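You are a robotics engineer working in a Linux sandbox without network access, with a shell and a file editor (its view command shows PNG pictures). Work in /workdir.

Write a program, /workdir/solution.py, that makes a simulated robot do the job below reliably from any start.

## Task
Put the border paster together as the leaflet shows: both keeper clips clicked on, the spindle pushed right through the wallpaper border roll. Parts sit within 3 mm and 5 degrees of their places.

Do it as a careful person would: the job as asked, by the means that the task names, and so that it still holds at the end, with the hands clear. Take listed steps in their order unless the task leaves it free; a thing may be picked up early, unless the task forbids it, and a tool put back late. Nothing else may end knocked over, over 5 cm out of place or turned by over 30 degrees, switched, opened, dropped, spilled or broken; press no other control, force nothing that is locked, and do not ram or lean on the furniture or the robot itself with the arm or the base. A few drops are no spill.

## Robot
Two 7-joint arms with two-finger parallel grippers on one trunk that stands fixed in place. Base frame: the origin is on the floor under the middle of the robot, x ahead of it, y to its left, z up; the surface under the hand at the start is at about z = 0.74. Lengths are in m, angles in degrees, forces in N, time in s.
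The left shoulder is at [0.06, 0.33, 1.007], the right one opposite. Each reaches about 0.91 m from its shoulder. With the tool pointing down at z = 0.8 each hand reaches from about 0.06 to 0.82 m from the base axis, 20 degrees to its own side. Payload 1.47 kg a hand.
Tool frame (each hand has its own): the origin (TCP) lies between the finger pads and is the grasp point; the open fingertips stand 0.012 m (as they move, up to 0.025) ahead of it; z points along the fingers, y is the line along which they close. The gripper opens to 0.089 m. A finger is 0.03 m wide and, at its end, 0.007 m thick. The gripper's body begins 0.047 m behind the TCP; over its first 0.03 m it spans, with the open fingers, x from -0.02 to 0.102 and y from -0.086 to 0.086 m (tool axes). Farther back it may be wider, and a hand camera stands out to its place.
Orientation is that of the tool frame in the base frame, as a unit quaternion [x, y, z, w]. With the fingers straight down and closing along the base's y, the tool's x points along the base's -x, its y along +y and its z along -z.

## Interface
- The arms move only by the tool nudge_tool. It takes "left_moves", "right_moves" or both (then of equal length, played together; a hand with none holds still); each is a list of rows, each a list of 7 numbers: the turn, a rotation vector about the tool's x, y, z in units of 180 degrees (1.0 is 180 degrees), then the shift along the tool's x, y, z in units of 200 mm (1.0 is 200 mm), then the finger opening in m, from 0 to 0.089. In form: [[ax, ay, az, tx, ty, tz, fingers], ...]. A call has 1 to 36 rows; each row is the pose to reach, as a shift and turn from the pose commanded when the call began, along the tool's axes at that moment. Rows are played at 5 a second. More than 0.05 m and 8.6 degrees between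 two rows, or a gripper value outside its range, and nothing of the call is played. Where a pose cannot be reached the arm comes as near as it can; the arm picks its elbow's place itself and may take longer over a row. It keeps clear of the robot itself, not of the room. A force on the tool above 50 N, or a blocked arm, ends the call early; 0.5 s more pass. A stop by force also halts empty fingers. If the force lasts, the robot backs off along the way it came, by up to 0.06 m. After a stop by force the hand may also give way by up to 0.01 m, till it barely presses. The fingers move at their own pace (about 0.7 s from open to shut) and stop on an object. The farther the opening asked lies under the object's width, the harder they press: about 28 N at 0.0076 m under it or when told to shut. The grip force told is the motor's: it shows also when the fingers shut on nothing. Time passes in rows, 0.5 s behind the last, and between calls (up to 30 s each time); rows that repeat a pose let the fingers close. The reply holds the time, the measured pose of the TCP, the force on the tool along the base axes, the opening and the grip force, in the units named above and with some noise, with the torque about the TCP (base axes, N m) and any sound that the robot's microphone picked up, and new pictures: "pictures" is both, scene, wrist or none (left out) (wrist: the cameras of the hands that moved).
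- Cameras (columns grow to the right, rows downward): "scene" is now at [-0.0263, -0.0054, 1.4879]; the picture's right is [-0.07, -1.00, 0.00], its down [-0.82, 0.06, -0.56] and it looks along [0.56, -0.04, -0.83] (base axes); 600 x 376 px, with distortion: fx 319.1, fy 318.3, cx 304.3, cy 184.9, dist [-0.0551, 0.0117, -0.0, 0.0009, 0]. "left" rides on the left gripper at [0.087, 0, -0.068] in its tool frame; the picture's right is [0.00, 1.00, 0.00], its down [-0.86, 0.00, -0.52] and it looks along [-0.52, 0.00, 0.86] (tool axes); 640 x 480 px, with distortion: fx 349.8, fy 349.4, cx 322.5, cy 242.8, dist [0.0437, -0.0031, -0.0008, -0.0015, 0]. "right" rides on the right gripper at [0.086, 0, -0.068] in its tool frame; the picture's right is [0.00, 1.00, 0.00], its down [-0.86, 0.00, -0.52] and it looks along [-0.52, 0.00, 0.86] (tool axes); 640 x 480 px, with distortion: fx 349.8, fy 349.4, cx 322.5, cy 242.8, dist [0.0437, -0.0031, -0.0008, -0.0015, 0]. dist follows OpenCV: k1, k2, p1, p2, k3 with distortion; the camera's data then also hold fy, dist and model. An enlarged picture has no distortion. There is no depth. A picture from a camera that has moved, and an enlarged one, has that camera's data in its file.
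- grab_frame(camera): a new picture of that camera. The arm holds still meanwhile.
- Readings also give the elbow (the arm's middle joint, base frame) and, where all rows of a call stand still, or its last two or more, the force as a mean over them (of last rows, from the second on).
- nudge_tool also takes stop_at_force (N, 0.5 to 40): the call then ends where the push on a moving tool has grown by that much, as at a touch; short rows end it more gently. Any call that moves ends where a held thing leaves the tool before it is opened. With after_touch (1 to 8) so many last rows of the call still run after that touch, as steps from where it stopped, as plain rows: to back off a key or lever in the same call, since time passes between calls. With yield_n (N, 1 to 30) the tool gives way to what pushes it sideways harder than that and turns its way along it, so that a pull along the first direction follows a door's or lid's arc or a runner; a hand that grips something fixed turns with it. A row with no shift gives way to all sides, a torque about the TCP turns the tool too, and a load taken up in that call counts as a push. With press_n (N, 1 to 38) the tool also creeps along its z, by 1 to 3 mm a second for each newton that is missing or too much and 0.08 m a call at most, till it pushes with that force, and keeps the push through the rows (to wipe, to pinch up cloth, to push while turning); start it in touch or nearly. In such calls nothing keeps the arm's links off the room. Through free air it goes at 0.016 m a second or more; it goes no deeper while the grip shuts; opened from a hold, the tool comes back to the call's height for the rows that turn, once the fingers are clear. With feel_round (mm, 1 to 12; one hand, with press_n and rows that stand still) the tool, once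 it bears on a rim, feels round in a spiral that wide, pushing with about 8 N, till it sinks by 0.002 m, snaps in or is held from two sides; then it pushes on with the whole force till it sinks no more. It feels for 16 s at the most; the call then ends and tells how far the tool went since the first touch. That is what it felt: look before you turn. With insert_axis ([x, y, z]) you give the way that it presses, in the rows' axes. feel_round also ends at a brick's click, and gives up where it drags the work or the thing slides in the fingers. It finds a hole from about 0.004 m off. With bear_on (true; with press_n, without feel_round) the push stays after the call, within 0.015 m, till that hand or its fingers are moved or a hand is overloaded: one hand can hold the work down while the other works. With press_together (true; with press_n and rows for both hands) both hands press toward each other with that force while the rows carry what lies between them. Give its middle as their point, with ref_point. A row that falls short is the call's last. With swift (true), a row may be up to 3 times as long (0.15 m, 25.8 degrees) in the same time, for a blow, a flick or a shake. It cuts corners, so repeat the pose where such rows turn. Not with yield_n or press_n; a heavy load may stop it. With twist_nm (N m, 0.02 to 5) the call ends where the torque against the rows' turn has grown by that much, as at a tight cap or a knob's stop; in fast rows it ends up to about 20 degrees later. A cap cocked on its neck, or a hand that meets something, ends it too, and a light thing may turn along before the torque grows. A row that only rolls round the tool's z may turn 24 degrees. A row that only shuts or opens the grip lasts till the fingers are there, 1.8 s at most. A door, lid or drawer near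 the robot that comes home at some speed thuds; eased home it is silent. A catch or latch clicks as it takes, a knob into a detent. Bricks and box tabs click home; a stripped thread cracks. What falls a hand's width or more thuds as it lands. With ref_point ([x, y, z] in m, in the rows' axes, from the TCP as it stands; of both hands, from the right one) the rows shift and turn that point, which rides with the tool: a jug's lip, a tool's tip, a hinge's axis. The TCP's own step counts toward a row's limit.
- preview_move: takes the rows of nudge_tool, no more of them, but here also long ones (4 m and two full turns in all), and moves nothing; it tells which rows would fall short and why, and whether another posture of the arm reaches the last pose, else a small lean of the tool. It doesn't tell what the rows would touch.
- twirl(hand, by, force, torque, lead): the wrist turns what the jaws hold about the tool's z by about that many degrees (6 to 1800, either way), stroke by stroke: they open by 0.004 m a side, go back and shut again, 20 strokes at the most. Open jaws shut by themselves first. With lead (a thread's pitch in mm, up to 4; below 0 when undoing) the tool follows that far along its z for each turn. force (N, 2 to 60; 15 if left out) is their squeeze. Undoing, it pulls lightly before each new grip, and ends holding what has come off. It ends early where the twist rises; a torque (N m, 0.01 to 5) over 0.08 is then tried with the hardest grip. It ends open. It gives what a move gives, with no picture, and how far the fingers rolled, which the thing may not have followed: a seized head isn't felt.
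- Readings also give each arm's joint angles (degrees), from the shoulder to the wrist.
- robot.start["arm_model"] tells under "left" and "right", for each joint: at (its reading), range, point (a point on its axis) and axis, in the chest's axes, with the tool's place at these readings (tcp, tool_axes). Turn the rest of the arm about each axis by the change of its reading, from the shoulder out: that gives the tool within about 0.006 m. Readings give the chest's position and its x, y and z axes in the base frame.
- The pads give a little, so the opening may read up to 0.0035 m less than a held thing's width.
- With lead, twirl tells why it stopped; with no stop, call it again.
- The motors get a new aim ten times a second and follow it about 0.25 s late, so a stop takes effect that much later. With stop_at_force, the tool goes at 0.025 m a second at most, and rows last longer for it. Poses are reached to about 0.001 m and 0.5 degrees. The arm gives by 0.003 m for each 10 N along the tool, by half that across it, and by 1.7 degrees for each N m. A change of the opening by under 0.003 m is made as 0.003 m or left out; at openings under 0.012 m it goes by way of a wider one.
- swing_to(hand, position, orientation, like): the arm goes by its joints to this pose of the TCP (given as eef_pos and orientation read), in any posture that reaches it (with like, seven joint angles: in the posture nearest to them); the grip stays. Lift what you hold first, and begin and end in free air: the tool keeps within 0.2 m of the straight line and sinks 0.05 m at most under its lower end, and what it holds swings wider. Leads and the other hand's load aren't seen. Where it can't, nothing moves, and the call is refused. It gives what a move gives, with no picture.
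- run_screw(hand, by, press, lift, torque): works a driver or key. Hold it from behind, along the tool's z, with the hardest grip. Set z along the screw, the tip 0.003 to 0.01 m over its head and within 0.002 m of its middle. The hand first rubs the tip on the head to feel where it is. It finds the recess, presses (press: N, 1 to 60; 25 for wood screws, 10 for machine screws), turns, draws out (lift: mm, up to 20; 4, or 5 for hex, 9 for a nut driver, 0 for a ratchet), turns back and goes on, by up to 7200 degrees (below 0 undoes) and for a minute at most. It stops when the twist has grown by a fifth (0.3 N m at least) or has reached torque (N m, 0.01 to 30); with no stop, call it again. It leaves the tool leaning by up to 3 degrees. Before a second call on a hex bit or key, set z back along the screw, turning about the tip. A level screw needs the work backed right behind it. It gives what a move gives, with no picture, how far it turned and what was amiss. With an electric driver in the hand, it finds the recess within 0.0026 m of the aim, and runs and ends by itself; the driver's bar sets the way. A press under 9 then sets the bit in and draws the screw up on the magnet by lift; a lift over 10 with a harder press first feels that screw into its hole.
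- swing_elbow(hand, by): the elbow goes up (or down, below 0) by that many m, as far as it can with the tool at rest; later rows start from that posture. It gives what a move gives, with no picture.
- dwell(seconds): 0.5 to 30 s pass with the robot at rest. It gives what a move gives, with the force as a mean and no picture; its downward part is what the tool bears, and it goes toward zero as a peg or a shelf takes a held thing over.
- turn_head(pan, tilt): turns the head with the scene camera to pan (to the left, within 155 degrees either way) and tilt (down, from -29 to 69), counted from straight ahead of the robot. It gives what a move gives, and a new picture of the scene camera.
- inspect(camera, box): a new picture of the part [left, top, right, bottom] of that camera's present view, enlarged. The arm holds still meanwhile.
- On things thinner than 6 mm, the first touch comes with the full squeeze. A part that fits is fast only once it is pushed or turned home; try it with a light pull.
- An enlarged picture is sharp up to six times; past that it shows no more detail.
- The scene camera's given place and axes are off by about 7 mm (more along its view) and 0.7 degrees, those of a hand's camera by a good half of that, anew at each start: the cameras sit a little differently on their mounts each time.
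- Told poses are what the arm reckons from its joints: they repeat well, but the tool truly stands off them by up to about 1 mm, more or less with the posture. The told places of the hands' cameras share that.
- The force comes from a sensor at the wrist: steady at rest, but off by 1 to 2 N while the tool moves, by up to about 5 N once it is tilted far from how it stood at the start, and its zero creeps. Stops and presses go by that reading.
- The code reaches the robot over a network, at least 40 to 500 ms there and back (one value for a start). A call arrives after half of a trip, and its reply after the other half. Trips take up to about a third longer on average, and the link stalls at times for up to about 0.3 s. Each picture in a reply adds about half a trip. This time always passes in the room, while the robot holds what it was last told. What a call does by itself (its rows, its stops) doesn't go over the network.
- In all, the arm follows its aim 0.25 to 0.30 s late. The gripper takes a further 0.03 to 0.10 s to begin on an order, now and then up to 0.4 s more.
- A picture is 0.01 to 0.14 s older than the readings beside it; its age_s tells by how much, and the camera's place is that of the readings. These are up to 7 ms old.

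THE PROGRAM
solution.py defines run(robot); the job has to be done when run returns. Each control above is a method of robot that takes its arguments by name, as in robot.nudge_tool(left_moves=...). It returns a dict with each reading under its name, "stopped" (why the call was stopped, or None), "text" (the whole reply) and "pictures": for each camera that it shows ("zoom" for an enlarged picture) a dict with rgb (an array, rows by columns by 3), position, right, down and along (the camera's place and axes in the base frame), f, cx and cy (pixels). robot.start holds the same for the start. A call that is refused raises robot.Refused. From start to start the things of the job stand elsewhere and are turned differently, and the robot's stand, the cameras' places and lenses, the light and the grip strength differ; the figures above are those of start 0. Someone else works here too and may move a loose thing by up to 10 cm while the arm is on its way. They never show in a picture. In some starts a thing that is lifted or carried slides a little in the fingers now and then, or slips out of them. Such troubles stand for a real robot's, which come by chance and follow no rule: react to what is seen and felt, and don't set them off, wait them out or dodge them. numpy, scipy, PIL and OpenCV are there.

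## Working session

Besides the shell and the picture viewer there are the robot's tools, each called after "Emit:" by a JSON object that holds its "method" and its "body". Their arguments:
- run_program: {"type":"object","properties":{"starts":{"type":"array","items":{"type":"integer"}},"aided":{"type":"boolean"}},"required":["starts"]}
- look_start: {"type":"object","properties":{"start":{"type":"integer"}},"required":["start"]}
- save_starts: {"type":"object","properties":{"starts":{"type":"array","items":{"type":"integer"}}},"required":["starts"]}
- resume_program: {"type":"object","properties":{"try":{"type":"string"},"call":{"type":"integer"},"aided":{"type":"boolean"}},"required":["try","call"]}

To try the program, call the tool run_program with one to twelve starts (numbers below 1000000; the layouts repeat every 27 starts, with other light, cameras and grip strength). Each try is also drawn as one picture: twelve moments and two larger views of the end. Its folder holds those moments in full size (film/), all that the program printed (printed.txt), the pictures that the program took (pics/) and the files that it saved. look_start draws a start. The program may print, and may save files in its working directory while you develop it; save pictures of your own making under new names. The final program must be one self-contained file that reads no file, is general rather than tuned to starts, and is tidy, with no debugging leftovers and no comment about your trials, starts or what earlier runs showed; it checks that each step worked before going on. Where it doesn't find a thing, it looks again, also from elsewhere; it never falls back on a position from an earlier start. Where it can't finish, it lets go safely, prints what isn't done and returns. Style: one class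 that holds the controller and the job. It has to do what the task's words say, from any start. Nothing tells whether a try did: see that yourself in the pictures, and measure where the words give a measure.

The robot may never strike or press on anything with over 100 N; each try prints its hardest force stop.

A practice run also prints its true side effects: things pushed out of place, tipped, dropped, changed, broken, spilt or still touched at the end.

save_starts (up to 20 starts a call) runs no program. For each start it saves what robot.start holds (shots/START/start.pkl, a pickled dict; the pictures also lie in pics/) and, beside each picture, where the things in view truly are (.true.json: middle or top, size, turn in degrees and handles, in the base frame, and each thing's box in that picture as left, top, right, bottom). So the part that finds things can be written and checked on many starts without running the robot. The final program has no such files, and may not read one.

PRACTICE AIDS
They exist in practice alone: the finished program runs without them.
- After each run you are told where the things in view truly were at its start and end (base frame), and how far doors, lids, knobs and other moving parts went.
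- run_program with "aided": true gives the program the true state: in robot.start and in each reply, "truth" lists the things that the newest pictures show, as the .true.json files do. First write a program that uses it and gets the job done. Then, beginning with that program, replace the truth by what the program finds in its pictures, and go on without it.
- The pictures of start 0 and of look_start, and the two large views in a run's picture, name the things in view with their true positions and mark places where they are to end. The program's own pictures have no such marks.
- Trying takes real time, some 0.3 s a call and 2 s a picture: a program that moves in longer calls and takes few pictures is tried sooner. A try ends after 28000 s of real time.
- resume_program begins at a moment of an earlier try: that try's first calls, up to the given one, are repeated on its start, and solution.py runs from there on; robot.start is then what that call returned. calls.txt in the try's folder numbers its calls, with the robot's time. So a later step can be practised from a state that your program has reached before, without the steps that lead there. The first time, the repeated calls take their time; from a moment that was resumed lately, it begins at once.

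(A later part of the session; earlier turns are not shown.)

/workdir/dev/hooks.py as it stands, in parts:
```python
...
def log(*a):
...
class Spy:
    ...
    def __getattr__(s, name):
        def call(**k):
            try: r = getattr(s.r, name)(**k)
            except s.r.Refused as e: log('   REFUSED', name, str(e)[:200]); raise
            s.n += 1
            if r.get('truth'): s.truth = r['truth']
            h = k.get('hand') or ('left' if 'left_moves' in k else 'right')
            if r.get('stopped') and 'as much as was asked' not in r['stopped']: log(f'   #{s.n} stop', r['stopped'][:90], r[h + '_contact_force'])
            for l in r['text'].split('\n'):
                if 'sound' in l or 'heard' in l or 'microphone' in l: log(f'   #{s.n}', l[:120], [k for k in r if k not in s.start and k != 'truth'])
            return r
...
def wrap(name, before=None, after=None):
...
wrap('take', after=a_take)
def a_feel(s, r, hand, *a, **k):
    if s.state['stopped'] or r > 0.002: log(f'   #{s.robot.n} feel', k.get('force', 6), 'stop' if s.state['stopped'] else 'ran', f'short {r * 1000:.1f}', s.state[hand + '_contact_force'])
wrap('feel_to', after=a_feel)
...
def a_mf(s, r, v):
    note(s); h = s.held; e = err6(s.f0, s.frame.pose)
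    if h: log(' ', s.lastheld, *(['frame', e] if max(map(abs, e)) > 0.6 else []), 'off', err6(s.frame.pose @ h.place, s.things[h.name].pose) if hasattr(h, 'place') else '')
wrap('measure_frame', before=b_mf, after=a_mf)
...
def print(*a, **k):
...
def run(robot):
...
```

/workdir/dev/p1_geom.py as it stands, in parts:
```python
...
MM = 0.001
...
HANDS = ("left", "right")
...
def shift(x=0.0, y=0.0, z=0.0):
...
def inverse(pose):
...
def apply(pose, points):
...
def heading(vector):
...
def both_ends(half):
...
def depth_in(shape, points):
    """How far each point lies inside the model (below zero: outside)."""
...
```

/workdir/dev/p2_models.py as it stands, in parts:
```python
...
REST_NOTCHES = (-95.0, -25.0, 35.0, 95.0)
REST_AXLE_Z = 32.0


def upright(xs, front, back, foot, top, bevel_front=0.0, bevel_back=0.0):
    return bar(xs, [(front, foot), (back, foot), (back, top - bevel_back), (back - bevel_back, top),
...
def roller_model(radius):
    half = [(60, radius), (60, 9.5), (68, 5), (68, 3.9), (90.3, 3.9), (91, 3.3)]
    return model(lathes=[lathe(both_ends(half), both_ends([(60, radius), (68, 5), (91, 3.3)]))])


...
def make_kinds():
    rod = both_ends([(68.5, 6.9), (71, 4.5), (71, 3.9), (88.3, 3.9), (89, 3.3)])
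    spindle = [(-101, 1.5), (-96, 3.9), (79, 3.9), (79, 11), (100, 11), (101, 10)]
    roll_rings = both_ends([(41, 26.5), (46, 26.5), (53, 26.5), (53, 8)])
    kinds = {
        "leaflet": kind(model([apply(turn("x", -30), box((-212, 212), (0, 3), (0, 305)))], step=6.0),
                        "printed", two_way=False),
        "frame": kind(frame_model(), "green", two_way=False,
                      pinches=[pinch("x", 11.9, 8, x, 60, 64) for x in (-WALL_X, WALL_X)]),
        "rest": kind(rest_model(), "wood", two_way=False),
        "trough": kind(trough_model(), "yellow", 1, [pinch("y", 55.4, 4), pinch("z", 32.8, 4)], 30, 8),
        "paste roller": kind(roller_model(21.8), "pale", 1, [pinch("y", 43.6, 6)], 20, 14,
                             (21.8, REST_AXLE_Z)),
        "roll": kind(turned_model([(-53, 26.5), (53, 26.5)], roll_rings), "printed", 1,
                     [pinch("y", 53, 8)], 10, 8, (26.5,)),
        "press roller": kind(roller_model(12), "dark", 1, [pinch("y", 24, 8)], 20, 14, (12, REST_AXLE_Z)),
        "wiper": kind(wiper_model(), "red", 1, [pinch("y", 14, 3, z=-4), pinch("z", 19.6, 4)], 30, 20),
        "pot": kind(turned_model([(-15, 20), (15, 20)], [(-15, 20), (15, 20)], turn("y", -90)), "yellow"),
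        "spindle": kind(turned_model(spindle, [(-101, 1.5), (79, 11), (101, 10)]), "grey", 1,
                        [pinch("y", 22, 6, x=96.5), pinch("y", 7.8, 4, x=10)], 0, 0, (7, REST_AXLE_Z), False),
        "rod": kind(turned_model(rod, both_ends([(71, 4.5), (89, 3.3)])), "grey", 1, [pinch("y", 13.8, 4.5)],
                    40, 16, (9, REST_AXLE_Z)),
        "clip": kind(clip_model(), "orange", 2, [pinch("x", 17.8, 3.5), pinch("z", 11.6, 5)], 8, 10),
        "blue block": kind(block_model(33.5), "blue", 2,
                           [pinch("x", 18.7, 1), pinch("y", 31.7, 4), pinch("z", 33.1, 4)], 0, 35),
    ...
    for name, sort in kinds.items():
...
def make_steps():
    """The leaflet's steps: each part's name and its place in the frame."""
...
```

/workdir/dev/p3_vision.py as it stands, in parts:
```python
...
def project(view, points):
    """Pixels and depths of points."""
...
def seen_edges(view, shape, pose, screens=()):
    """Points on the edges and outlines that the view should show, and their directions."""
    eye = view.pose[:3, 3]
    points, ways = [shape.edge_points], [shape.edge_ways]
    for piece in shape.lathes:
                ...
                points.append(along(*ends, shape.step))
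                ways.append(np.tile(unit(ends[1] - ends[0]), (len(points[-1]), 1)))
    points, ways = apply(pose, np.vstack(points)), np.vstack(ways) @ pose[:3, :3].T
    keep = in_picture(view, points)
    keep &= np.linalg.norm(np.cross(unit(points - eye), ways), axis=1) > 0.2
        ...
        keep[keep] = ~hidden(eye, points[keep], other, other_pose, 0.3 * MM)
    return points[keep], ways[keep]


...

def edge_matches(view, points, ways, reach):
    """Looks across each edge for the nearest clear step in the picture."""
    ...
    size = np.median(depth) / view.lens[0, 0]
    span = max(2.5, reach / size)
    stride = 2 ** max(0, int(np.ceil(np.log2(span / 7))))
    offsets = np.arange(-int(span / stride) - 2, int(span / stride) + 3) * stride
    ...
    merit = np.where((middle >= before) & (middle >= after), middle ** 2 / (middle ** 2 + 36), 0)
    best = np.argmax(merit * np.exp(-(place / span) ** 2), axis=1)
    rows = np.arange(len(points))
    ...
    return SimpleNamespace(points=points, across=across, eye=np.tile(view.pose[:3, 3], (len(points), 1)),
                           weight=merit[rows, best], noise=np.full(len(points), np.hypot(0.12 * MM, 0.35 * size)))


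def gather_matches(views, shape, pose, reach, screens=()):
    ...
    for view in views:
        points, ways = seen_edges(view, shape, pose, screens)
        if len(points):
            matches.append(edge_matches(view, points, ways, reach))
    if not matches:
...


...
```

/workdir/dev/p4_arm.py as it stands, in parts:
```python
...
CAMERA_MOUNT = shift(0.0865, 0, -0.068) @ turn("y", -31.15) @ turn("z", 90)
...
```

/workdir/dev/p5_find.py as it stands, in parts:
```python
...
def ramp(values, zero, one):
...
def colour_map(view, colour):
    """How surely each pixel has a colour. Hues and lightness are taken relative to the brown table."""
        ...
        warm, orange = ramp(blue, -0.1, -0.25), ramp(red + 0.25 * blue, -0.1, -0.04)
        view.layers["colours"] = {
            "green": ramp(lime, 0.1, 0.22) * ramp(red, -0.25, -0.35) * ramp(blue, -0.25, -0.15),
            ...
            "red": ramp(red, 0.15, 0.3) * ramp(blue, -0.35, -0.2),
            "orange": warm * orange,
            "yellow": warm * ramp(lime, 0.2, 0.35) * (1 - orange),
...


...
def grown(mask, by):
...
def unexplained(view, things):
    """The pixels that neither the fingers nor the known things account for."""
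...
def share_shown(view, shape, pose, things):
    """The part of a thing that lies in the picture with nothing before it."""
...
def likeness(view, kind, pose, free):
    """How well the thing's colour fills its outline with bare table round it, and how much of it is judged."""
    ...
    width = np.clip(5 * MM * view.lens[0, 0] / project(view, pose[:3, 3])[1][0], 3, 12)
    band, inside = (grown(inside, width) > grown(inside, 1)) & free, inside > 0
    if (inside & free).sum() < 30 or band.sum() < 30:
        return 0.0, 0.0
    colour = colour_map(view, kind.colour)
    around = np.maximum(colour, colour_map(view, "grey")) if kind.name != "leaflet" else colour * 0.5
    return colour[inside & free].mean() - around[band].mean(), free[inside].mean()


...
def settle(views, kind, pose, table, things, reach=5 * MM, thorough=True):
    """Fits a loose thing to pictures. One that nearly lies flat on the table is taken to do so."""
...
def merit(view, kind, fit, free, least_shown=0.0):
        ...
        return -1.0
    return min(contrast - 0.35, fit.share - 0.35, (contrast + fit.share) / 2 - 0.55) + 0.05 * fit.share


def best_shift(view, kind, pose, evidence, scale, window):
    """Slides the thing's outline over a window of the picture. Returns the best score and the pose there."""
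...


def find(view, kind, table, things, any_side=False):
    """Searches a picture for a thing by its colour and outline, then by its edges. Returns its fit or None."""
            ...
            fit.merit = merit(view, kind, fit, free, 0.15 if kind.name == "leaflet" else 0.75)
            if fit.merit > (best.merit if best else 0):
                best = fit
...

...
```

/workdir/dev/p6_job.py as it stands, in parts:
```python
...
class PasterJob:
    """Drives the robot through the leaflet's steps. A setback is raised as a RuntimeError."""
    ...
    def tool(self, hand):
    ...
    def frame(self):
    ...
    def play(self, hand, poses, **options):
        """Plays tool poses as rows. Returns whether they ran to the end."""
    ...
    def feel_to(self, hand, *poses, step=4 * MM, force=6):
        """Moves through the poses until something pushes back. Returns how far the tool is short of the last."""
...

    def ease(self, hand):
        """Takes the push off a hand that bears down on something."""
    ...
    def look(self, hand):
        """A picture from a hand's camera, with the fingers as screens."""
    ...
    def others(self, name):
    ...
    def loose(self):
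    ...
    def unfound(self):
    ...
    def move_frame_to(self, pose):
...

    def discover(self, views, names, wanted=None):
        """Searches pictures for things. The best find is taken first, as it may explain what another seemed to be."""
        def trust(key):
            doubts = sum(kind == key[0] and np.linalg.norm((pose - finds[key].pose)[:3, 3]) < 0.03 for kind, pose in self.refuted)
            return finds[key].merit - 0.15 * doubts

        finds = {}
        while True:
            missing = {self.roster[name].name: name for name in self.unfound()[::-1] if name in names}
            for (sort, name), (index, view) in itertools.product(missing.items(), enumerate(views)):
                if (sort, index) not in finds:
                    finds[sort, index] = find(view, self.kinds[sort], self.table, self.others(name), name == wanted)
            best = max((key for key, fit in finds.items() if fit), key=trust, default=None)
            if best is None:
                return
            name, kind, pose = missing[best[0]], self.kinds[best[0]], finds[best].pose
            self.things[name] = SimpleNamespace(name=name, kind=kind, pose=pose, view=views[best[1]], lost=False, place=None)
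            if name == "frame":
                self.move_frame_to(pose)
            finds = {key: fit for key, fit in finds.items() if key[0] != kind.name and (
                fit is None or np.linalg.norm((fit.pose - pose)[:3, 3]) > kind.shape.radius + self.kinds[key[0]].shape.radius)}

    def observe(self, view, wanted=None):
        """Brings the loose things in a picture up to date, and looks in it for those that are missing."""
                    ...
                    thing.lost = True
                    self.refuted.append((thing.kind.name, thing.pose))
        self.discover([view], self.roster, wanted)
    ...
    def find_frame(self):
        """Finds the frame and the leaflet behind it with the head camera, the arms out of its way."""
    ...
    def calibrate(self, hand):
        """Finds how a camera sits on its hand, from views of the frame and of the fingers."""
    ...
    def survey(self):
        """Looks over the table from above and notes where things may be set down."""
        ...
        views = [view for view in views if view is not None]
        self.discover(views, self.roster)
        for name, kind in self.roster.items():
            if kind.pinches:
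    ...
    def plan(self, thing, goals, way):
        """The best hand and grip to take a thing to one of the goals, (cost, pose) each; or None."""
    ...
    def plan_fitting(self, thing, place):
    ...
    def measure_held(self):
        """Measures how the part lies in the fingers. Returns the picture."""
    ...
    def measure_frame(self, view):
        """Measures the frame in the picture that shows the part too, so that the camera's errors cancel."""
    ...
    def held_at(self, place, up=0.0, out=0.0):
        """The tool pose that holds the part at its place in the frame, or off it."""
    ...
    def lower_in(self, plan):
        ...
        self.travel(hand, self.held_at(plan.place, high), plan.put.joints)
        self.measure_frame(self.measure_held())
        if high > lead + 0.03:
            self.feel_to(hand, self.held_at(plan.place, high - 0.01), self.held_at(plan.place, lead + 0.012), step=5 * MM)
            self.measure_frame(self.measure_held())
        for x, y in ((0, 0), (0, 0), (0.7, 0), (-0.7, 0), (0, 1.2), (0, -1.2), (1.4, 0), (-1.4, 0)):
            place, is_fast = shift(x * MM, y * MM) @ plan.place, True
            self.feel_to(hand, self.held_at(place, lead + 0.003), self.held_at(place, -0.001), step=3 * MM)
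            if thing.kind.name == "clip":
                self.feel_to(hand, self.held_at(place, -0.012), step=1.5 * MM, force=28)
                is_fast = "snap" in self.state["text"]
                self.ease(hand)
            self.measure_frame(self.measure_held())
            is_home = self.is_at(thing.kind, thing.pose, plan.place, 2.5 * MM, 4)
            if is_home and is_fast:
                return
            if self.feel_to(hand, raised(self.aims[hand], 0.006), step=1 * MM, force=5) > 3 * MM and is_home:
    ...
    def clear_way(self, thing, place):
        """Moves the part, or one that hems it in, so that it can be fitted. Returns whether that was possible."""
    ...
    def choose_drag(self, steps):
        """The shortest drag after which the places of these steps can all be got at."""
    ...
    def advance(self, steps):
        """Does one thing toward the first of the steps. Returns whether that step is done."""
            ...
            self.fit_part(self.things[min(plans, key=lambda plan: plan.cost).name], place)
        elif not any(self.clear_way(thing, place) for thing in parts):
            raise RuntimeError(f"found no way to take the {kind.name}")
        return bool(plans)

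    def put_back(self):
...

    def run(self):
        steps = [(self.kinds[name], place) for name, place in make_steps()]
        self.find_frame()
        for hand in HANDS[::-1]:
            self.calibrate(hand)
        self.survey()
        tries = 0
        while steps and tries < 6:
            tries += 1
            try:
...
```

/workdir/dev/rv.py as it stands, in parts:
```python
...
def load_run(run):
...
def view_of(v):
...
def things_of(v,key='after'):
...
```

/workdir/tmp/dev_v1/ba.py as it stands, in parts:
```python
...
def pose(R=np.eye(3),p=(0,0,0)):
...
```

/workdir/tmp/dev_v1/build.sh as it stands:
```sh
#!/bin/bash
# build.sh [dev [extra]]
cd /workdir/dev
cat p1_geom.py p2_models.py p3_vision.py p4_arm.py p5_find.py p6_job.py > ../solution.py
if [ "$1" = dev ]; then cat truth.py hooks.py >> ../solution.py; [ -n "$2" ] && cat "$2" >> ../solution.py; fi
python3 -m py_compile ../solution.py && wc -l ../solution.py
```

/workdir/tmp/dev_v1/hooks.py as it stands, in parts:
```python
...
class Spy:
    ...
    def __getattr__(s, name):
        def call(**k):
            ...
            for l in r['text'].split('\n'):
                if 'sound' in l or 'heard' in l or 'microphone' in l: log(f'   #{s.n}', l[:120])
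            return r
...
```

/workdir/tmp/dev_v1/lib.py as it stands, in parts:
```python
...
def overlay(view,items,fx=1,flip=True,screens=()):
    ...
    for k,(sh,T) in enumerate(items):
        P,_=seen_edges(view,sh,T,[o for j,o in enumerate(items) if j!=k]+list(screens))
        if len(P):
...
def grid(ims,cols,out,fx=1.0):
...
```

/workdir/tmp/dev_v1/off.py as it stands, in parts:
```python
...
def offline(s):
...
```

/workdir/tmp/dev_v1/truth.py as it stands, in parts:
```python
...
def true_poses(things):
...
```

View /workdir/tmp/v.png

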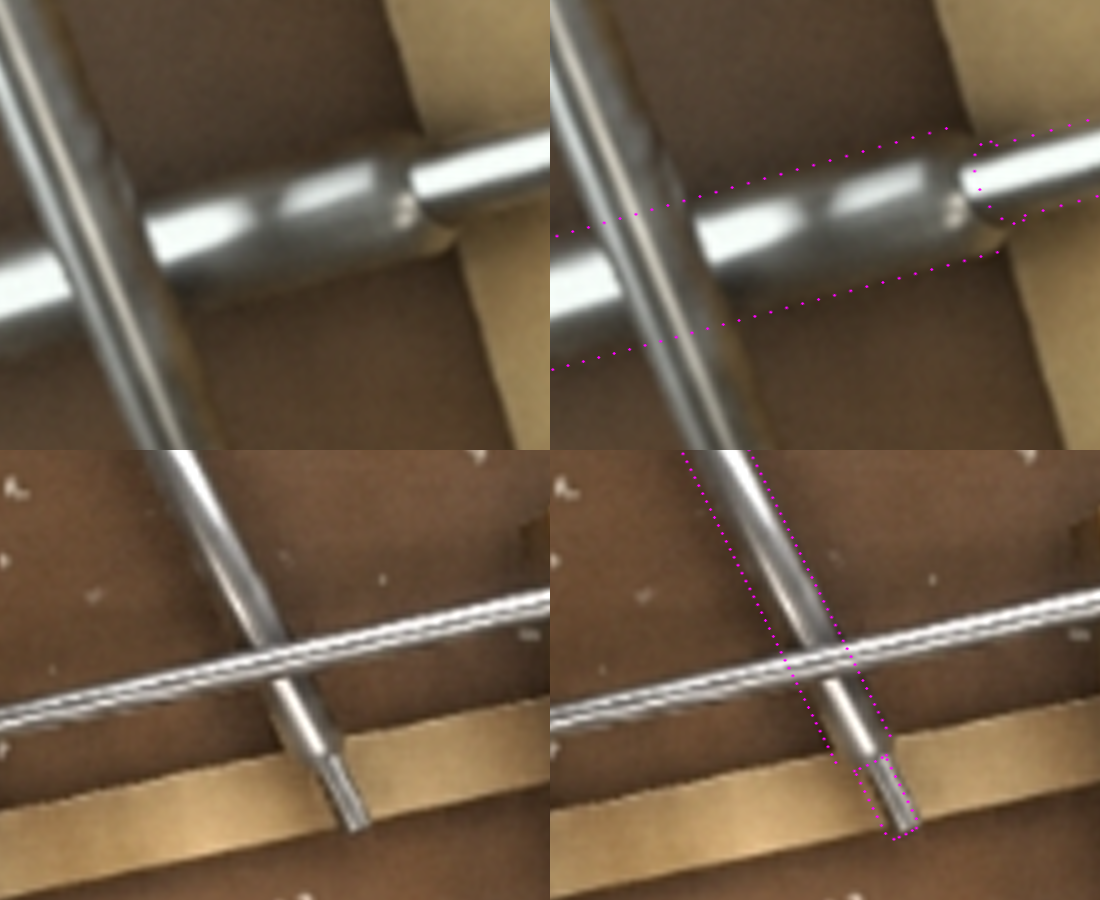

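```bash
cd /workdir; python3 - <<'EOF'
def sub(p,*pairs):
    s=open(p).read()
    for a,b in zip(pairs[::2],pairs[1::2]):
        assert s.count(a)==1,(p,a,s.count(a))
        s=s.replace(a,b)
    open(p,'w').write(s)
open('dev/sub.py','w').write('''def sub(p,*pairs):
    p='/workdir/dev/'+p; s=open(p).read()
    for a,b in zip(pairs[::2],pairs[1::2]):
        assert s.count(a)==1,(p,a,s.count(a))
        s=s.replace(a,b)
    open(p,'w').write(s)
def swap(p,start,end,new):
    p='/workdir/dev/'+p; s=open(p).read(); assert s.count(start)==1,(start,s.count(start))
    a=s.index(start); b=s.index(end,a) if end else len(s)
    open(p,'w').write(s[:a]+new+s[b:])
''')
exec(open('dev/sub.py').read())
sub('p2_models.py',
"half = [(60, radius), (60, 9.5), (68, 5), (68, 3.9), (90.3, 3.9), (91, 3.3)]","half = [(60, radius), (60, 9.5), (68, 5), (68, 3.1), (91, 3.1)]",
"(68, 5), (91, 3.3)]","(68, 5), (91, 3.1)]",
"""    rod = both_ends([(68.5, 6.9), (71, 4.5), (71, 3.9), (88.3, 3.9), (89, 3.3)])
    spindle = [(-101, 1.5), (-96, 3.9), (79, 3.9), (79, 11), (100, 11), (101, 10)]
""","""    rod = both_ends([(69, 5.2), (71, 4), (71, 3.1), (89, 3.1)])
    spindle = [(-101, 1.5), (-96, 3.1), (79, 3.1), (79, 11), (100, 11), (101, 10)]
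""",
"[(-101, 1.5), (79, 11), (101, 10)]","[(-101, 1.5), (-96, 3.1), (79, 11), (101, 10)]",
"both_ends([(71, 4.5), (89, 3.3)])","both_ends([(71, 4), (89, 3.1)])",
"40, 16, (9, REST_AXLE_Z))","40, 16, (10, REST_AXLE_Z))",
"REST_AXLE_Z = 32.0\n","REST_AXLE_Z = 32.0\n# Thinner shafts are bright steel. Their flanks mirror the table, so they are drawn as thin as they look.\nSTEEL_RADIUS = 6.0\n")
sub('p3_vision.py',
'"""Points on the edges and outlines that the view should show, and their directions."""','"""Points on the edges and outlines that the view should show, their directions, and how vague they are."""',
"points, ways = [shape.edge_points], [shape.edge_ways]","points, ways, haze = [shape.edge_points], [shape.edge_ways], [0.0] * len(shape.edge_points)",
"""(len(points[-1]), 1)))
""","""(len(points[-1]), 1)))
                haze += [0.22 * r0 if r0 < STEEL_RADIUS * MM else 0.0] * len(points[-1])
""",
"    return points[keep], ways[keep]","    return points[keep], ways[keep], np.array(haze)[keep]",
"def edge_matches(view, points, ways, reach):","def edge_matches(view, points, ways, haze, reach):",
"    span = max(2.5, reach / size)\n","    spans = np.maximum(2.5, np.hypot(reach, 1.5 * haze) / size)\n    span = spans.max()\n",
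"np.exp(-(place / span) ** 2)","np.exp(-(place / spans[:, None]) ** 2)",
"noise=np.full(len(points), np.hypot(0.12 * MM, 0.35 * size)))","noise=np.hypot(np.hypot(0.12 * MM, 0.35 * size), haze))",
"""        points, ways = seen_edges(view, shape, pose, screens)
        if len(points):
            matches.append(edge_matches(view, points, ways, reach))""","""        points, ways, haze = seen_edges(view, shape, pose, screens)
        if len(points):
            matches.append(edge_matches(view, points, ways, haze, reach))""")
sub('lib.py',"P,_=seen_edges","P,_,_=seen_edges")
sub('p5_find.py',
"def best_shift(",'''def can_lie(kind, pose, table, things):
    """Whether a thing could lie so: borne by something, and not inside anything."""
    points = apply(pose, kind.shape.skin[::len(kind.shape.skin) // 600 + 1])
    depths = [depth_in(thing.kind.shape, apply(inverse(thing.pose), points)) for thing in things
              if np.linalg.norm((thing.pose - pose)[:3, 3]) < kind.shape.radius + thing.kind.shape.radius]
    foot = points[:, 2].min() - table
    return (foot > -12 * MM and all(np.sum(depth > 3 * MM) < 3 for depth in depths)
            and (foot < 16 * MM or any(depth.max() > -4 * MM for depth in depths)))


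def best_shift(''',
"            if fit.merit > (best.merit if best else 0):","            if fit.merit > (best.merit if best else 0) and can_lie(kind, fit.pose, table, things):")
swap('p6_job.py',"    def discover(","    def observe(self",'''    def discover(self, views, names, wanted=None):
        """Searches pictures for things. The best finds come first, as they may explain what others seemed to be."""
        while True:
            finds, taken = [], []
            for name, view in itertools.product({self.roster[name].name: name for name in self.unfound()[::-1]
                                                 if name in names}.values(), views):
                kind = self.roster[name]
                fit = find(view, kind, self.table, self.others(name), name == wanted)
                if fit:
                    doubts = sum(sort is kind and np.linalg.norm((pose - fit.pose)[:3, 3]) < 0.03 for sort, pose in self.refuted)
                    thing = SimpleNamespace(name=name, kind=kind, pose=fit.pose, view=view, lost=False, place=None)
                    finds.append((fit.merit - 0.15 * doubts + (name in ("frame", "rest")), thing))
            for _, thing in sorted(finds, key=lambda found: -found[0]):
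                if all(np.linalg.norm((thing.pose - other.pose)[:3, 3]) > max(thing.kind.shape.radius, other.kind.shape.radius)
                       for other in taken) and thing.name in self.unfound():
                    self.things[thing.name] = thing
                    if thing.name == "frame":
                        self.move_frame_to(thing.pose)
                taken.append(thing)
            if not finds:
                return

''')
sub('p6_job.py',"self.refuted.append((thing.kind.name, thing.pose))","self.refuted.append((thing.kind, thing.pose))",
"        self.discover(views, self.roster)\n","        self.discover(views, [\"rest\"])\n        self.discover(views, self.roster)\n",
"fit.merit - 0.15 * doubts + (name in (\"frame\", \"rest\"))","fit.merit - 0.15 * doubts")
EOF
cat > tmp/a.py <<'EOF'
exec(open('dev/rv.py').read().split("if __name__")[0])
exec(open('dev/p6_job.py').read())
V=load_run(12); T=things_of(V[32]); tr=true_poses(V[25]['truth'])+true_poses(V[30]['truth'])+true_poses(V[32]['truth'])
job=PasterJob(SimpleNamespace(start=pickle.load(open('shots/0/start.pkl','rb'))))
job.things={k:T[k] for k in('frame','leaflet')}
views=[view_of(V[n]) for n in (25,27,30,32)]
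t=time.time(); job.discover(views,['rest']); job.discover(views,job.roster); print(time.time()-t)
for n,t in job.things.items():
    c=[P for k,P,_ in tr if k==t.kind.name]
    if c: print(n,min([((t.pose-P)[:3,3]*1000).round(1) for P in c],key=np.linalg.norm))
print(job.unfound())
# why was clip 1 lost at 114?
v=V[114]; T=things_of(v,'before'); view=view_of(v); t=T['clip 1']; o=[x for k,x in T.items() if k!='clip 1']
f=settle([view],t.kind,t.pose,0.74,o,0.004); print(share_shown(view,t.kind.shape,t.pose,o),f.share,f.count,likeness(view,t.kind,f.pose,unexplained(view,o)),project(view,t.pose[:3,3]))
EOF
python3 tmp/a.py
```

```text
14.531793594360352
frame [-0.5 -0.4 -0. ]
leaflet [-9.6  5.6 -3.5]
rest [-1.5 -0.2 -0.7]
paste roller [-3.2 -0.2 -3.3]
clip 1 [-0.2  0.9 -0.1]
white block 1 [-0.6  0.7 -0.1]
spindle [0.2 1.1 0.1]
roll [-0.6  4.3  5.9]
press roller [-0.5 -0.3 -3.1]
blue block 1 [ 1.4  0.  -0.4]
wiper [ 0.4  0.6 -0.3]
trough [-0.2 -0.2  0.5]
rod [-381.9 -560.3    0.4]
clip 2 [ 0.5  0.4 -0.1]
white block 2 [ 0.4  0.6 -0.1]
blue block 2 [ 0.3 -0.1 -0.4]
['pot']
1.0 0.9403508771929825 285 (np.float32(0.29139197), np.float64(0.9957136733819117)) (array([[301.52, 327.8 ]]), array([0.24]))
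```

```bash
cd /workdir; cat >> tmp/a.py <<'EOF'
def panel(view,P,col,items):
    c=project(view,P)[0][0].astype(int)+200; out=[]
    for im in (overlay(view,items,1,False),view.rgb[:,:,::-1],*[cv2.cvtColor((colour_map(view,k)*255).astype(np.uint8),cv2.COLOR_GRAY2BGR) for k in (col,'printed')]):
        out.append(cv2.resize(cv2.copyMakeBorder(np.ascontiguousarray(im),200,200,200,200,0)[c[1]-75:c[1]+75,c[0]-100:c[0]+100],(320,240)))
    return out
r=job.things['rod']
grid(panel(r.view,r.pose[:3,3],'grey',[(r.kind.shape,r.pose)])+panel(view,t.pose[:3,3],'orange',[]),4,'tmp/v.png')
c=project(view,t.pose[:3,3]+[0,0,0.006])[0][0].astype(int); print(view.rgb[c[1],c[0]],np.median(view.rgb.reshape(-1,3),axis=0))
EOF
python3 tmp/a.py | tail -1
```

```text
[255 200 152] [151. 116.  81.]
```

View /workdir/tmp/v.png

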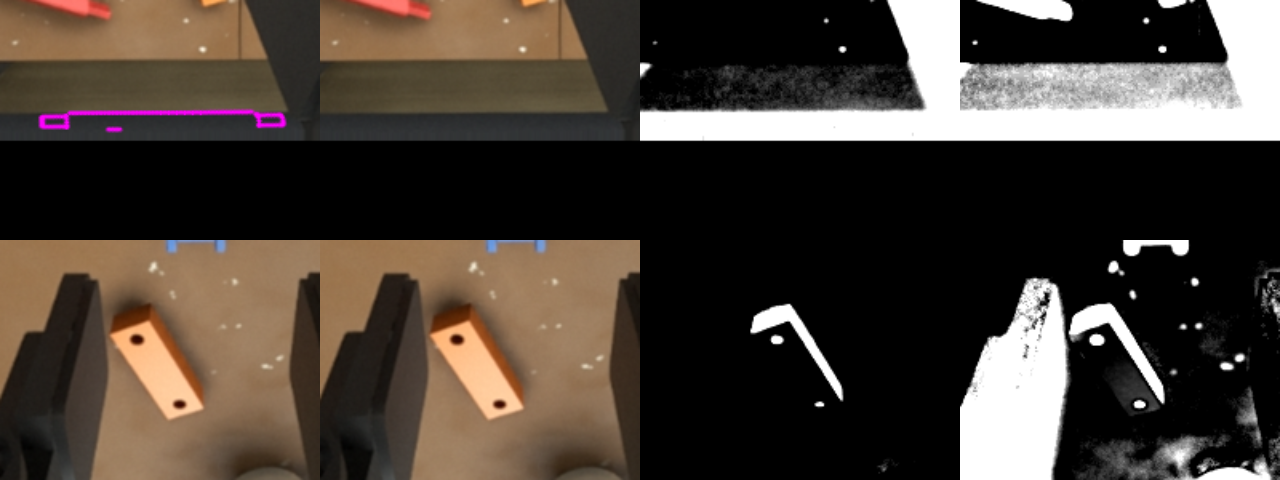

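```bash
cd /workdir; python3 - <<'EOF'
exec(open('dev/sub.py').read())
sub('p5_find.py',
'''"orange": warm * orange,''','''"orange": np.maximum(warm * orange, sheen),''',
'''        view.layers["colours"] = {''','''        sheen = ramp(light, 0.3, 0.45) * ramp(np.abs(lime), 0.12, 0.06) * ramp(cool, 0.15, 0.08)
        view.layers["colours"] = {''',
'''    around = np.maximum(colour, colour_map(view, "grey")) if kind.name != "leaflet" else colour * 0.5
''','''    around = 0.6 * colour_map(view, "printed")
    if kind.name != "leaflet":
        around = np.maximum(around, np.maximum(colour, colour_map(view, "grey")))
''',
'''    band, inside = (grown(inside, width) > grown(inside, 1)) & free, inside > 0
''','''    band, inside = (grown(inside, width) > grown(inside, 1)) & (free | ~view.valid), inside > 0
''',
'''    return min(contrast - 0.35, fit.share - 0.35, (contrast + fit.share) / 2 - 0.55) + 0.05 * fit.share''',
'''    return min(contrast - 0.2, fit.share - 0.35, (contrast + fit.share) / 2 - 0.55) + 0.05 * fit.share''')
sub('p6_job.py',
'''    def ease(self''','''    def feel_round(self, hand, force):
        """Lets the held part feel for its opening in a small spiral, and presses it down."""
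        self.play(hand, [self.aims[hand]] * 12, press_n=force, feel_round=3, insert_axis=(-self.aims[hand][2, :3]).tolist())
        self.aims[hand] = self.tool(hand)

    def ease(self''')
swap('p6_job.py',"        for x, y in ((0, 0), (0, 0), (0.7","            self.measure_frame(self.measure_held())\n            is_home",'''        for x, y in ((0, 0), (0, 0), (0.7, 0), (-0.7, 0), (0, 1.2), (0, -1.2), (1.4, 0), (-1.4, 0)):
            place, is_fast = shift(x * MM, y * MM) @ plan.place, thing.kind.name != "clip"
            short = self.feel_to(hand, self.held_at(place, lead + 0.003), self.held_at(place, -0.0015), step=3 * MM)
            if short > 6 * MM:
                self.feel_round(hand, 8 if is_fast else 20)
                is_fast |= "snap" in self.state["text"]
            elif not is_fast:
                self.feel_to(hand, self.held_at(place, -0.012), step=1.5 * MM, force=28)
                is_fast = "snap" in self.state["text"]
                self.ease(hand)
''')
sub('p6_job.py','''        elif not any(self.clear_way(thing, place) for thing in parts):
            raise''','''        elif not any(self.clear_way(thing, place) for thing in parts):
            for thing in parts:
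                thing.lost = True
            raise''')
s=open('dev/hooks.py').read()
s=s.replace('''def a_feel(s, r, hand, *a, **k):
''','''def lag(s, hand): return ((s.tool(hand) - s.aims[hand])[:3, 3] @ s.frame.pose[:3, :3] / MM).round(1).tolist()
def a_round(s, r, hand, force): log(f'   #{s.robot.n} ROUND', [l for l in s.state['text'].split('\\n') if not l.startswith(('left', 'right', 'chest', 'head', 'time', 'truth'))], s.state[hand + '_contact_force'])
wrap('feel_round', after=a_round)
def snapshot(s, steps):
    d = {k: v for k, v in vars(s).items() if k not in ('robot', 'state', 'known')}
    for t in s.things.values(): t.view.layers = {}
    if SNAP: pickle.dump((d, len(steps), [h for h in HANDS if s.mounts[h] is CAMERA_MOUNT]), open(f'state_{s.robot.n}.pkl', 'wb'))
SNAP = True
wrap('advance', before=snapshot)
def resume(job, path):
    d, n, _ = pickle.load(open(path, 'rb')); vars(job).update(d)
    job.work([(job.kinds[name], place) for name, place in make_steps()][-n:])
def a_feel(s, r, hand, *a, **k):
''').replace("f'short {r * 1000:.1f}',","f'short {r * 1000:.1f}',").replace("if hasattr(h, 'place') else '')","if hasattr(h, 'place') else '', 'lag', lag(s, h.hand))").replace("l[:120], [k for k in r if k not in s.start and k != 'truth'])","l[:120])")
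open('dev/hooks.py','w').write(s)
swap('p6_job.py',"    def run(self):","        tries = 0\n",'''    def run(self):
        self.find_frame()
        for hand in HANDS[::-1]:
            self.calibrate(hand)
        self.survey()
        self.work([(self.kinds[name], place) for name, place in make_steps()])

    def work(self, steps):
''')
EOF
python3 tmp/a.py | head -19 | tr '\n' ' '; dev/build.sh dev
```

```text
15.181645154953003 frame [-0.5 -0.4 -0. ] leaflet [-9.6  5.6 -3.5] rest [-1.5 -0.2 -0.7] clip 1 [-0.2  0.9 -0.1] paste roller [-3.2 -0.2 -3.3] white block 1 [-0.6  0.7 -0.1] spindle [0.2 1.1 0.1] blue block 1 [ 1.4  0.  -0.4] press roller [-0.5 -0.3 -3.1] roll [-0.6  4.3  5.9] wiper [ 0.4  0.6 -0.3] trough [-0.2 -0.3  0.2] clip 2 [ 0.5  0.4 -0.1] white block 2 [-0.6  0.7 -0.1] rod [ 0.7 -0.2 -0.2] blue block 2 [ 0.3 -0.1 -0.4] ['pot'] 1.0 0.9403508771929825 285 (np.float32(0.81584525), np.float64(0.9957136733819117)) (array([[301.52, 327.8 ]]), array([0.24])) 1776 ../solution.py
```

```bash
cd /workdir; cat > dev/dry.py <<'EOF'
exec(open('/workdir/dev/off.py').read())
class Dry(PasterJob):
    def search(s,name):
        if name in s.things: s.things[name].lost=False
    def fit_part(s,t,place):
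        p=s.plan_fitting(t,place); t.place=p.place; s.move_frame_to(s.frame.pose); s.active=p.hand
        if p.cost>3.5 or t.name=='spindle': s.out.append(f"{t.name}:{p.hand[0]}{p.cost:.1f}")
    def set_aside(s,t,pose): s.out.append(f"ASIDE({t.name} {((pose-t.pose)[:3,3]*1000).round().astype(int).tolist()})"); t.pose=pose
    def drag_frame(s,steps):
        pinch,path=s.choose_drag(steps); new=s.frame.pose@path[-1]
        s.out.append(f"DRAG({steps[0][0].name} {((new-s.frame.pose)[:2,3]*1000).round().astype(int).tolist()} {heading(path[-1][:,0]):.0f})"); s.move_frame_to(new)
def dry(n):
    job=offline(n); job.__class__=Dry; job.out=[]; t0=time.time()
    if 'leaflet' not in job.things:
        job.out.append('noleaflet')
    job.worktop=ConvexHull(np.vstack([apply(t.pose,t.kind.shape.corners)[:,:2] for t in job.things.values()])).equations
    miss=[k for k in job.unfound() if k not in('pot','leaflet')]
    steps=[(job.kinds[k],p) for k,p in make_steps()]; tries=0; yaw=heading(job.frame.pose[:,0])
    while steps:
        try:
            tries+=1
            if tries>4: raise RuntimeError('loops')
            if job.advance(steps): steps,tries=steps[1:],0
        except RuntimeError as e:
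            job.out.append(f'FAIL[{e}]'); k,p=steps[0]; steps,tries=steps[1:],0
            for t in job.loose():
                if t.kind is k: t.place=p; job.move_frame_to(job.frame.pose); break
    print(n,f'yaw{yaw:.0f}',miss or '',*job.out,f'{time.time()-t0:.0f}s',flush=True)
for a in sys.argv[1:]: dry(int(a))
EOF
export OMP_NUM_THREADS=1 OPENBLAS_NUM_THREADS=1; (timeout 560 python3 dev/dry.py 0 1 2 3 4 5 6 7 8 9 > tmp/d1.txt 2>&1 &) ; timeout 560 python3 dev/dry.py 10 11 12 13 14 15 16 17 18 19 > tmp/d2.txt 2>&1; sleep 5; cat tmp/d1.txt tmp/d2.txt
```

```text
0 yaw-90  ASIDE(blue block 1 [10, -42, 0]) ASIDE(spindle [-185, -40, 0]) spindle:r2.9 22s
1 yaw-89  spindle:r4.1 16s
2 yaw-90  ASIDE(blue block 1 [138, -310, 0]) wiper:r3.6 spindle:r2.9 21s
3 yaw179  ASIDE(spindle [-187, 32, 0]) spindle:r2.9 17s
4 yaw-103  noleaflet spindle:r2.9 13s
5 yaw15  ASIDE(spindle [-181, 58, 0]) DRAG(roll [-4, -14] 15) spindle:l4.2 21s
10 yaw0  ASIDE(blue block 1 [-95, -312, 0]) ASIDE(spindle [-189, 5, 0]) DRAG(roll [-11, -27] 30) spindle:l3.3 21s
11 yaw-1  wiper:l5.8 DRAG(roll [-12, -27] 30) spindle:l3.6 23s
12 yaw78  DRAG(roll [-29, -32] 45) spindle:r4.1 19s
13 yaw-84  spindle:r2.9 18s
14 yaw96  ASIDE(spindle [-185, -41, 0]) rod:l5.5 DRAG(roll [14, -6] 15) spindle:r2.9 25s
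15 yaw90  wiper:r4.1 ASIDE(spindle [-190, -1, 0]) DRAG(roll [-18, -23] 30) spindle:r2.9 19s
16 yaw102  clip 2:r3.5 wiper:r4.1 ASIDE(spindle [-182, -56, 0]) DRAG(roll [-8, -12] 15) spindle:r2.9 18s
17 yaw-92  noleaflet ASIDE(spindle [-191, -2, 0]) DRAG(roll [-13, 8] 15) spindle:r2.9 21s
18 yaw87  noleaflet ASIDE(spindle [-189, -10, 0]) DRAG(roll [27, -13] 30) spindle:r2.9 16s
19 yaw174  ASIDE(spindle [-184, 48, 0]) spindle:r3.0 17s
```

```bash
cd /workdir; sleep 200; cat tmp/d1.txt | tail -4; pgrep -f dry.py
```

```text
2 yaw-90  ASIDE(blue block 1 [138, -310, 0]) wiper:r3.6 spindle:r2.9 21s
3 yaw179  ASIDE(spindle [-187, 32, 0]) spindle:r2.9 17s
4 yaw-103  noleaflet spindle:r2.9 13s
5 yaw15  ASIDE(spindle [-181, 58, 0]) DRAG(roll [-4, -14] 15) spindle:l4.2 21s
2950
2952
```

```bash
cd /workdir; pkill -f dry.py
```

```text
(no output)
```

Emit:
{"method": "run_program", "body": {"starts": [0,1,5,9], "aided": true}}

```text
start 0: the program ran to its end; ended at 938 s after 505 calls; force stops 0; side effects: none; picture: runs/013_start0/film.png
truly, at the start (base frame, m): paster frame middle [0.479, -0.029, 0.791], turned -90.0 degrees; paste trough middle [0.508, -0.27, 0.756], turned 106.0 degrees; white bearing block middle [0.605, -0.265, 0.752], turned -82.0 degrees; blue bearing block middle [0.499, -0.167, 0.757], turned -81.0 degrees; white bearing block middle [0.696, -0.265, 0.752], turned 118.0 degrees; blue bearing block middle [0.39, -0.359, 0.757], turned 50.0 degrees; ribbed paste roller middle [0.31, 0.046, 0.762], turned -81.0 degrees; press roller middle [0.427, 0.252, 0.772], turned -78.0 degrees; guide rod middle [0.588, 0.287, 0.75], turned 26.0 degrees; roll spindle middle [0.546, 0.269, 0.772], turned -78.0 degrees; wiper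 bar middle [0.312, -0.15, 0.75], turned 73.0 degrees; wallpaper border roll middle [0.593, -0.464, 0.766], turned -18.0 degrees; keeper clip middle [0.322, -0.306, 0.746], turned 105.0 degrees; keeper clip middle [0.45, -0.431, 0.746], turned -107.0 degrees; roller rest middle [0.452, 0.257, 0.758], turned -78.0 degrees; leaflet middle [0.758, 0.011, 0.873], turned -85.0 degrees
truly, at the end (base frame, m): paster frame middle [0.477, -0.034, 0.791], turned -89.0 degrees; paste trough middle [0.442, -0.034, 0.764], turned -90.0 degrees; blue bearing block middle [0.443, -0.112, 0.817], turned 91.0 degrees; white bearing block middle [0.443, -0.112, 0.788], turned 91.0 degrees; blue bearing block middle [0.441, 0.044, 0.817], turned -89.0 degrees; ribbed paste roller middle [0.442, -0.035, 0.792], turned 91.0 degrees; press roller middle [0.442, -0.033, 0.826], turned 91.0 degrees; guide rod middle [0.492, -0.035, 0.8], turned -89.0 degrees; roll spindle middle [0.545, -0.04, 0.784], turned -89.0 degrees; wiper bar middle [0.394, -0.034, 0.796], turned 91.0 degrees; wallpaper border roll middle [0.545, -0.033, 0.785], turned -89.0 degrees; keeper clip middle [0.443, -0.112, 0.84], turned 91.0 degrees; keeper clip middle [0.441, 0.044, 0.84], turned 90.0 degrees; yellow tester pot middle [0.445, -0.56, 0.755], turned -60.0 degrees; green mailer left inner wall middle [0.386, -0.676, 0.741], turned to -0.0 degrees (shut 90.0, open 0.0); green mailer left wall top middle [0.386, -0.705, 0.741], turned to -0.0 degrees (shut 90.0, open 0.0)
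truly, parts that move: green mailer left inner wall turns from 90 (shut) to 0 (open) degrees: -0 at the start, -0 to -0 on the way, -0 at the end; green mailer left lid wing turns from 90 (shut) to 0 (open) degrees: 0 at the start, 0 to 0 on the way, 0 at the end; green mailer left wall top turns from 90 (shut) to 0 (open) degrees: -0 at the start, -0 to -0 on the way, -0 at the end
Setback: the paste roller slipped out of the fingers.
Setback: the arm did not get to its pose.
Setback: the spindle does not go through.
Setback: the spindle does not go through.
Setback: the spindle does not go through.
Setback: the arm did not get to its pose.
The paster is put together.

start 1: the program ran to its end; ended at 295 s after 124 calls; force stops 0; side effects: none; picture: runs/013_start1/film.png
truly, at the start (base frame, m): paster frame middle [0.421, 0.008, 0.791], turned -89.0 degrees; paste trough middle [0.414, -0.205, 0.756], turned -92.0 degrees; white bearing block middle [0.262, -0.044, 0.752], turned -99.0 degrees; blue bearing block middle [0.348, -0.342, 0.757], turned -137.0 degrees; white bearing block middle [0.372, -0.398, 0.752], turned -82.0 degrees; blue bearing block middle [0.264, 0.011, 0.757], turned 171.0 degrees; ribbed paste roller middle [0.377, 0.262, 0.772], turned -80.0 degrees; press roller middle [0.446, 0.274, 0.772], turned -80.0 degrees; guide rod middle [0.256, 0.259, 0.747], turned 113.0 degrees; roll spindle middle [0.565, 0.288, 0.772], turned -80.0 degrees; wiper bar middle [0.607, -0.228, 0.75], turned 89.0 degrees; wallpaper border roll middle [0.448, -0.46, 0.766], turned 86.0 degrees; keeper clip middle [0.264, -0.322, 0.746], turned -77.0 degrees; keeper clip middle [0.309, -0.459, 0.746], turned -71.0 degrees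; roller rest middle [0.47, 0.279, 0.758], turned -80.0 degrees; leaflet middle [0.761, -0.022, 0.873], turned -91.0 degrees
truly, at the end (base frame, m): paster frame middle [0.421, 0.008, 0.791], turned -89.0 degrees; paste trough middle [0.414, -0.205, 0.756], turned -92.0 degrees; white bearing block middle [0.262, -0.044, 0.752], turned -99.0 degrees; blue bearing block middle [0.348, -0.342, 0.757], turned -137.0 degrees; white bearing block middle [0.372, -0.398, 0.752], turned -82.0 degrees; blue bearing block middle [0.264, 0.011, 0.757], turned 171.0 degrees; ribbed paste roller middle [0.377, 0.262, 0.772], turned -80.0 degrees; press roller middle [0.446, 0.274, 0.772], turned -80.0 degrees; guide rod middle [0.256, 0.259, 0.747], turned 113.0 degrees; roll spindle middle [0.565, 0.288, 0.772], turned -80.0 degrees; wiper bar middle [0.607, -0.228, 0.75], turned 89.0 degrees; wallpaper border roll middle [0.448, -0.46, 0.766], turned 86.0 degrees; keeper clip middle [0.264, -0.322, 0.746], turned -77.0 degrees; keeper clip middle [0.309, -0.459, 0.746], turned -71.0 degrees; yellow tester pot middle [0.395, -0.56, 0.755], turned -60.0 degrees; white work shorts middle [0.466, 0.778, 0.773], its own corners (two of the hem, then the upper outer ends) [[0.418, 0.788, 0.741], [0.424, 0.671, 0.741], [0.533, 0.656, 0.745], [0.558, 0.805, 0.743]], the middle of its top edge [0.487, 0.701, 0.741], 18% lying open
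truly, parts that move: green mailer left inner wall turns from 90 (shut) to 0 (open) degrees: -0 at the start, -0 to -0 on the way, -0 at the end
CRASH

start 5: the program ran to its end; ended at 527 s after 236 calls; force stops 0; side effects: none; picture: runs/013_start5/film.png
truly, at the start (base frame, m): paster frame middle [0.426, 0.078, 0.791], turned 15.0 degrees; paste trough middle [0.484, -0.143, 0.756], turned 84.0 degrees; white bearing block middle [0.287, 0.204, 0.752], turned -7.0 degrees; blue bearing block middle [0.295, -0.159, 0.757], turned 163.0 degrees; white bearing block middle [0.288, 0.007, 0.752], turned 173.0 degrees; blue bearing block middle [0.352, -0.196, 0.757], turned -149.0 degrees; ribbed paste roller middle [0.358, 0.409, 0.772], turned -108.0 degrees; press roller middle [0.425, 0.388, 0.772], turned -108.0 degrees; guide rod middle [0.508, 0.356, 0.753], turned 26.0 degrees; roll spindle middle [0.537, 0.344, 0.772], turned -108.0 degrees; wiper bar middle [0.587, -0.15, 0.75], turned -121.0 degrees; wallpaper border roll middle [0.475, -0.358, 0.766], turned 77.0 degrees; keeper clip middle [0.359, -0.131, 0.746], turned -44.0 degrees; keeper clip middle [0.386, -0.282, 0.746], turned 177.0 degrees; roller rest middle [0.449, 0.38, 0.758], turned -108.0 degrees; leaflet middle [0.77, 0.014, 0.873], turned -92.0 degrees
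truly, at the end (base frame, m): paster frame middle [0.426, 0.078, 0.791], turned 15.0 degrees; paste trough middle [0.435, 0.045, 0.764], turned 15.0 degrees; white bearing block middle [0.359, 0.024, 0.788], turned 15.0 degrees; blue bearing block middle [0.359, 0.024, 0.817], turned 15.0 degrees; white bearing block middle [0.51, 0.064, 0.788], turned -165.0 degrees; blue bearing block middle [0.511, 0.064, 0.817], turned -165.0 degrees; ribbed paste roller middle [0.434, 0.044, 0.792], turned -165.0 degrees; press roller middle [0.434, 0.043, 0.826], turned -165.0 degrees; guide rod middle [0.508, 0.356, 0.753], turned 26.0 degrees; roll spindle middle [0.537, 0.344, 0.772], turned -108.0 degrees; wiper bar middle [0.587, -0.15, 0.75], turned -121.0 degrees; wallpaper border roll middle [0.475, -0.358, 0.766], turned 77.0 degrees; keeper clip middle [0.359, 0.024, 0.84], turned 15.0 degrees; keeper clip middle [0.51, 0.064, 0.84], turned -165.0 degrees; green mailer left wall top middle [0.386, -0.605, 0.741], turned to -0.0 degrees (shut 90.0, open 0.0); green mailer left inner wall middle [0.386, -0.576, 0.741], turned to -0.0 degrees (shut 90.0, open 0.0)
truly, parts that move: green mailer left wall top turns from 90 (shut) to 0 (open) degrees: -0 at the start, -0 to -0 on the way, -0 at the end; green mailer left inner wall turns from 90 (shut) to 0 (open) degrees: -0 at the start, -0 to -0 on the way, -0 at the end
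Setback: the fingers missed the white block 1.
Setback: the fingers missed the white block 1.
Setback: the wiper is not where it was seen.
Setback: the wiper is not where it was seen.
Setback: the wiper is not where it was seen.
Setback: the wiper is not where it was seen.
Setback: the wiper is not where it was seen.
Setback: the wiper is not where it was seen.
Not done: wiper, rod, roll, spindle

start 9: the program ran to its end; ended at 222 s after 100 calls; force stops 0; side effects: none; picture: runs/013_start9/film.png
truly, at the start (base frame, m): paster frame middle [0.417, -0.001, 0.791], turned 89.0 degrees; paste trough middle [0.368, -0.175, 0.756], turned 35.0 degrees; white bearing block middle [0.343, -0.363, 0.752], turned -58.0 degrees; blue bearing block middle [0.255, 0.114, 0.757], turned -72.0 degrees; white bearing block middle [0.575, -0.273, 0.752], turned 161.0 degrees; blue bearing block middle [0.359, -0.313, 0.757], turned 106.0 degrees; ribbed paste roller middle [0.334, 0.281, 0.772], turned -105.0 degrees; press roller middle [0.401, 0.263, 0.772], turned -105.0 degrees; guide rod middle [0.26, 0.234, 0.747], turned -86.0 degrees; roll spindle middle [0.516, 0.226, 0.772], turned -105.0 degrees; wiper bar middle [0.567, -0.145, 0.75], turned 92.0 degrees; wallpaper border roll middle [0.564, -0.408, 0.766], turned -61.0 degrees; keeper clip middle [0.258, -0.256, 0.746], turned 9.0 degrees; keeper clip middle [0.256, -0.405, 0.746], turned 150.0 degrees; roller rest middle [0.426, 0.257, 0.758], turned -105.0 degrees
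truly, at the end (base frame, m): paster frame middle [0.417, -0.001, 0.791], turned 89.0 degrees; paste trough middle [0.451, -0.001, 0.764], turned 89.0 degrees; white bearing block middle [0.343, -0.363, 0.752], turned -58.0 degrees; blue bearing block middle [0.255, 0.114, 0.757], turned -72.0 degrees; white bearing block middle [0.575, -0.273, 0.752], turned 161.0 degrees; blue bearing block middle [0.359, -0.313, 0.757], turned 106.0 degrees; ribbed paste roller middle [0.334, 0.281, 0.772], turned -105.0 degrees; press roller middle [0.401, 0.263, 0.772], turned -105.0 degrees; guide rod middle [0.26, 0.234, 0.747], turned -86.0 degrees; roll spindle middle [0.516, 0.226, 0.772], turned -105.0 degrees; wiper bar middle [0.567, -0.145, 0.75], turned 92.0 degrees; wallpaper border roll middle [0.564, -0.408, 0.766], turned -61.0 degrees; keeper clip middle [0.258, -0.256, 0.746], turned 9.0 degrees; keeper clip middle [0.256, -0.405, 0.746], turned 150.0 degrees; green mailer left inner wall middle [0.336, -0.626, 0.741], turned to -0.0 degrees (shut 90.0, open 0.0); yellow tester pot middle [0.395, -0.51, 0.755], turned -60.0 degrees
truly, parts that move: green mailer left inner wall turns from 90 (shut) to 0 (open) degrees: -0 at the start, -0 to -0 on the way, -0 at the end
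Setback: the white block 1 is not where it was seen.
Setback: the white block 1 is not where it was seen.
Setback: the white block 1 is not where it was seen.
Setback: the white block 1 is not where it was seen.
Setback: the white block 1 is not where it was seen.
Setback: the white block 1 is not where it was seen.
Not done: white block, white block, paste roller, blue block, blue block, press roller, clip, clip, wiper, rod, roll, spindle
```

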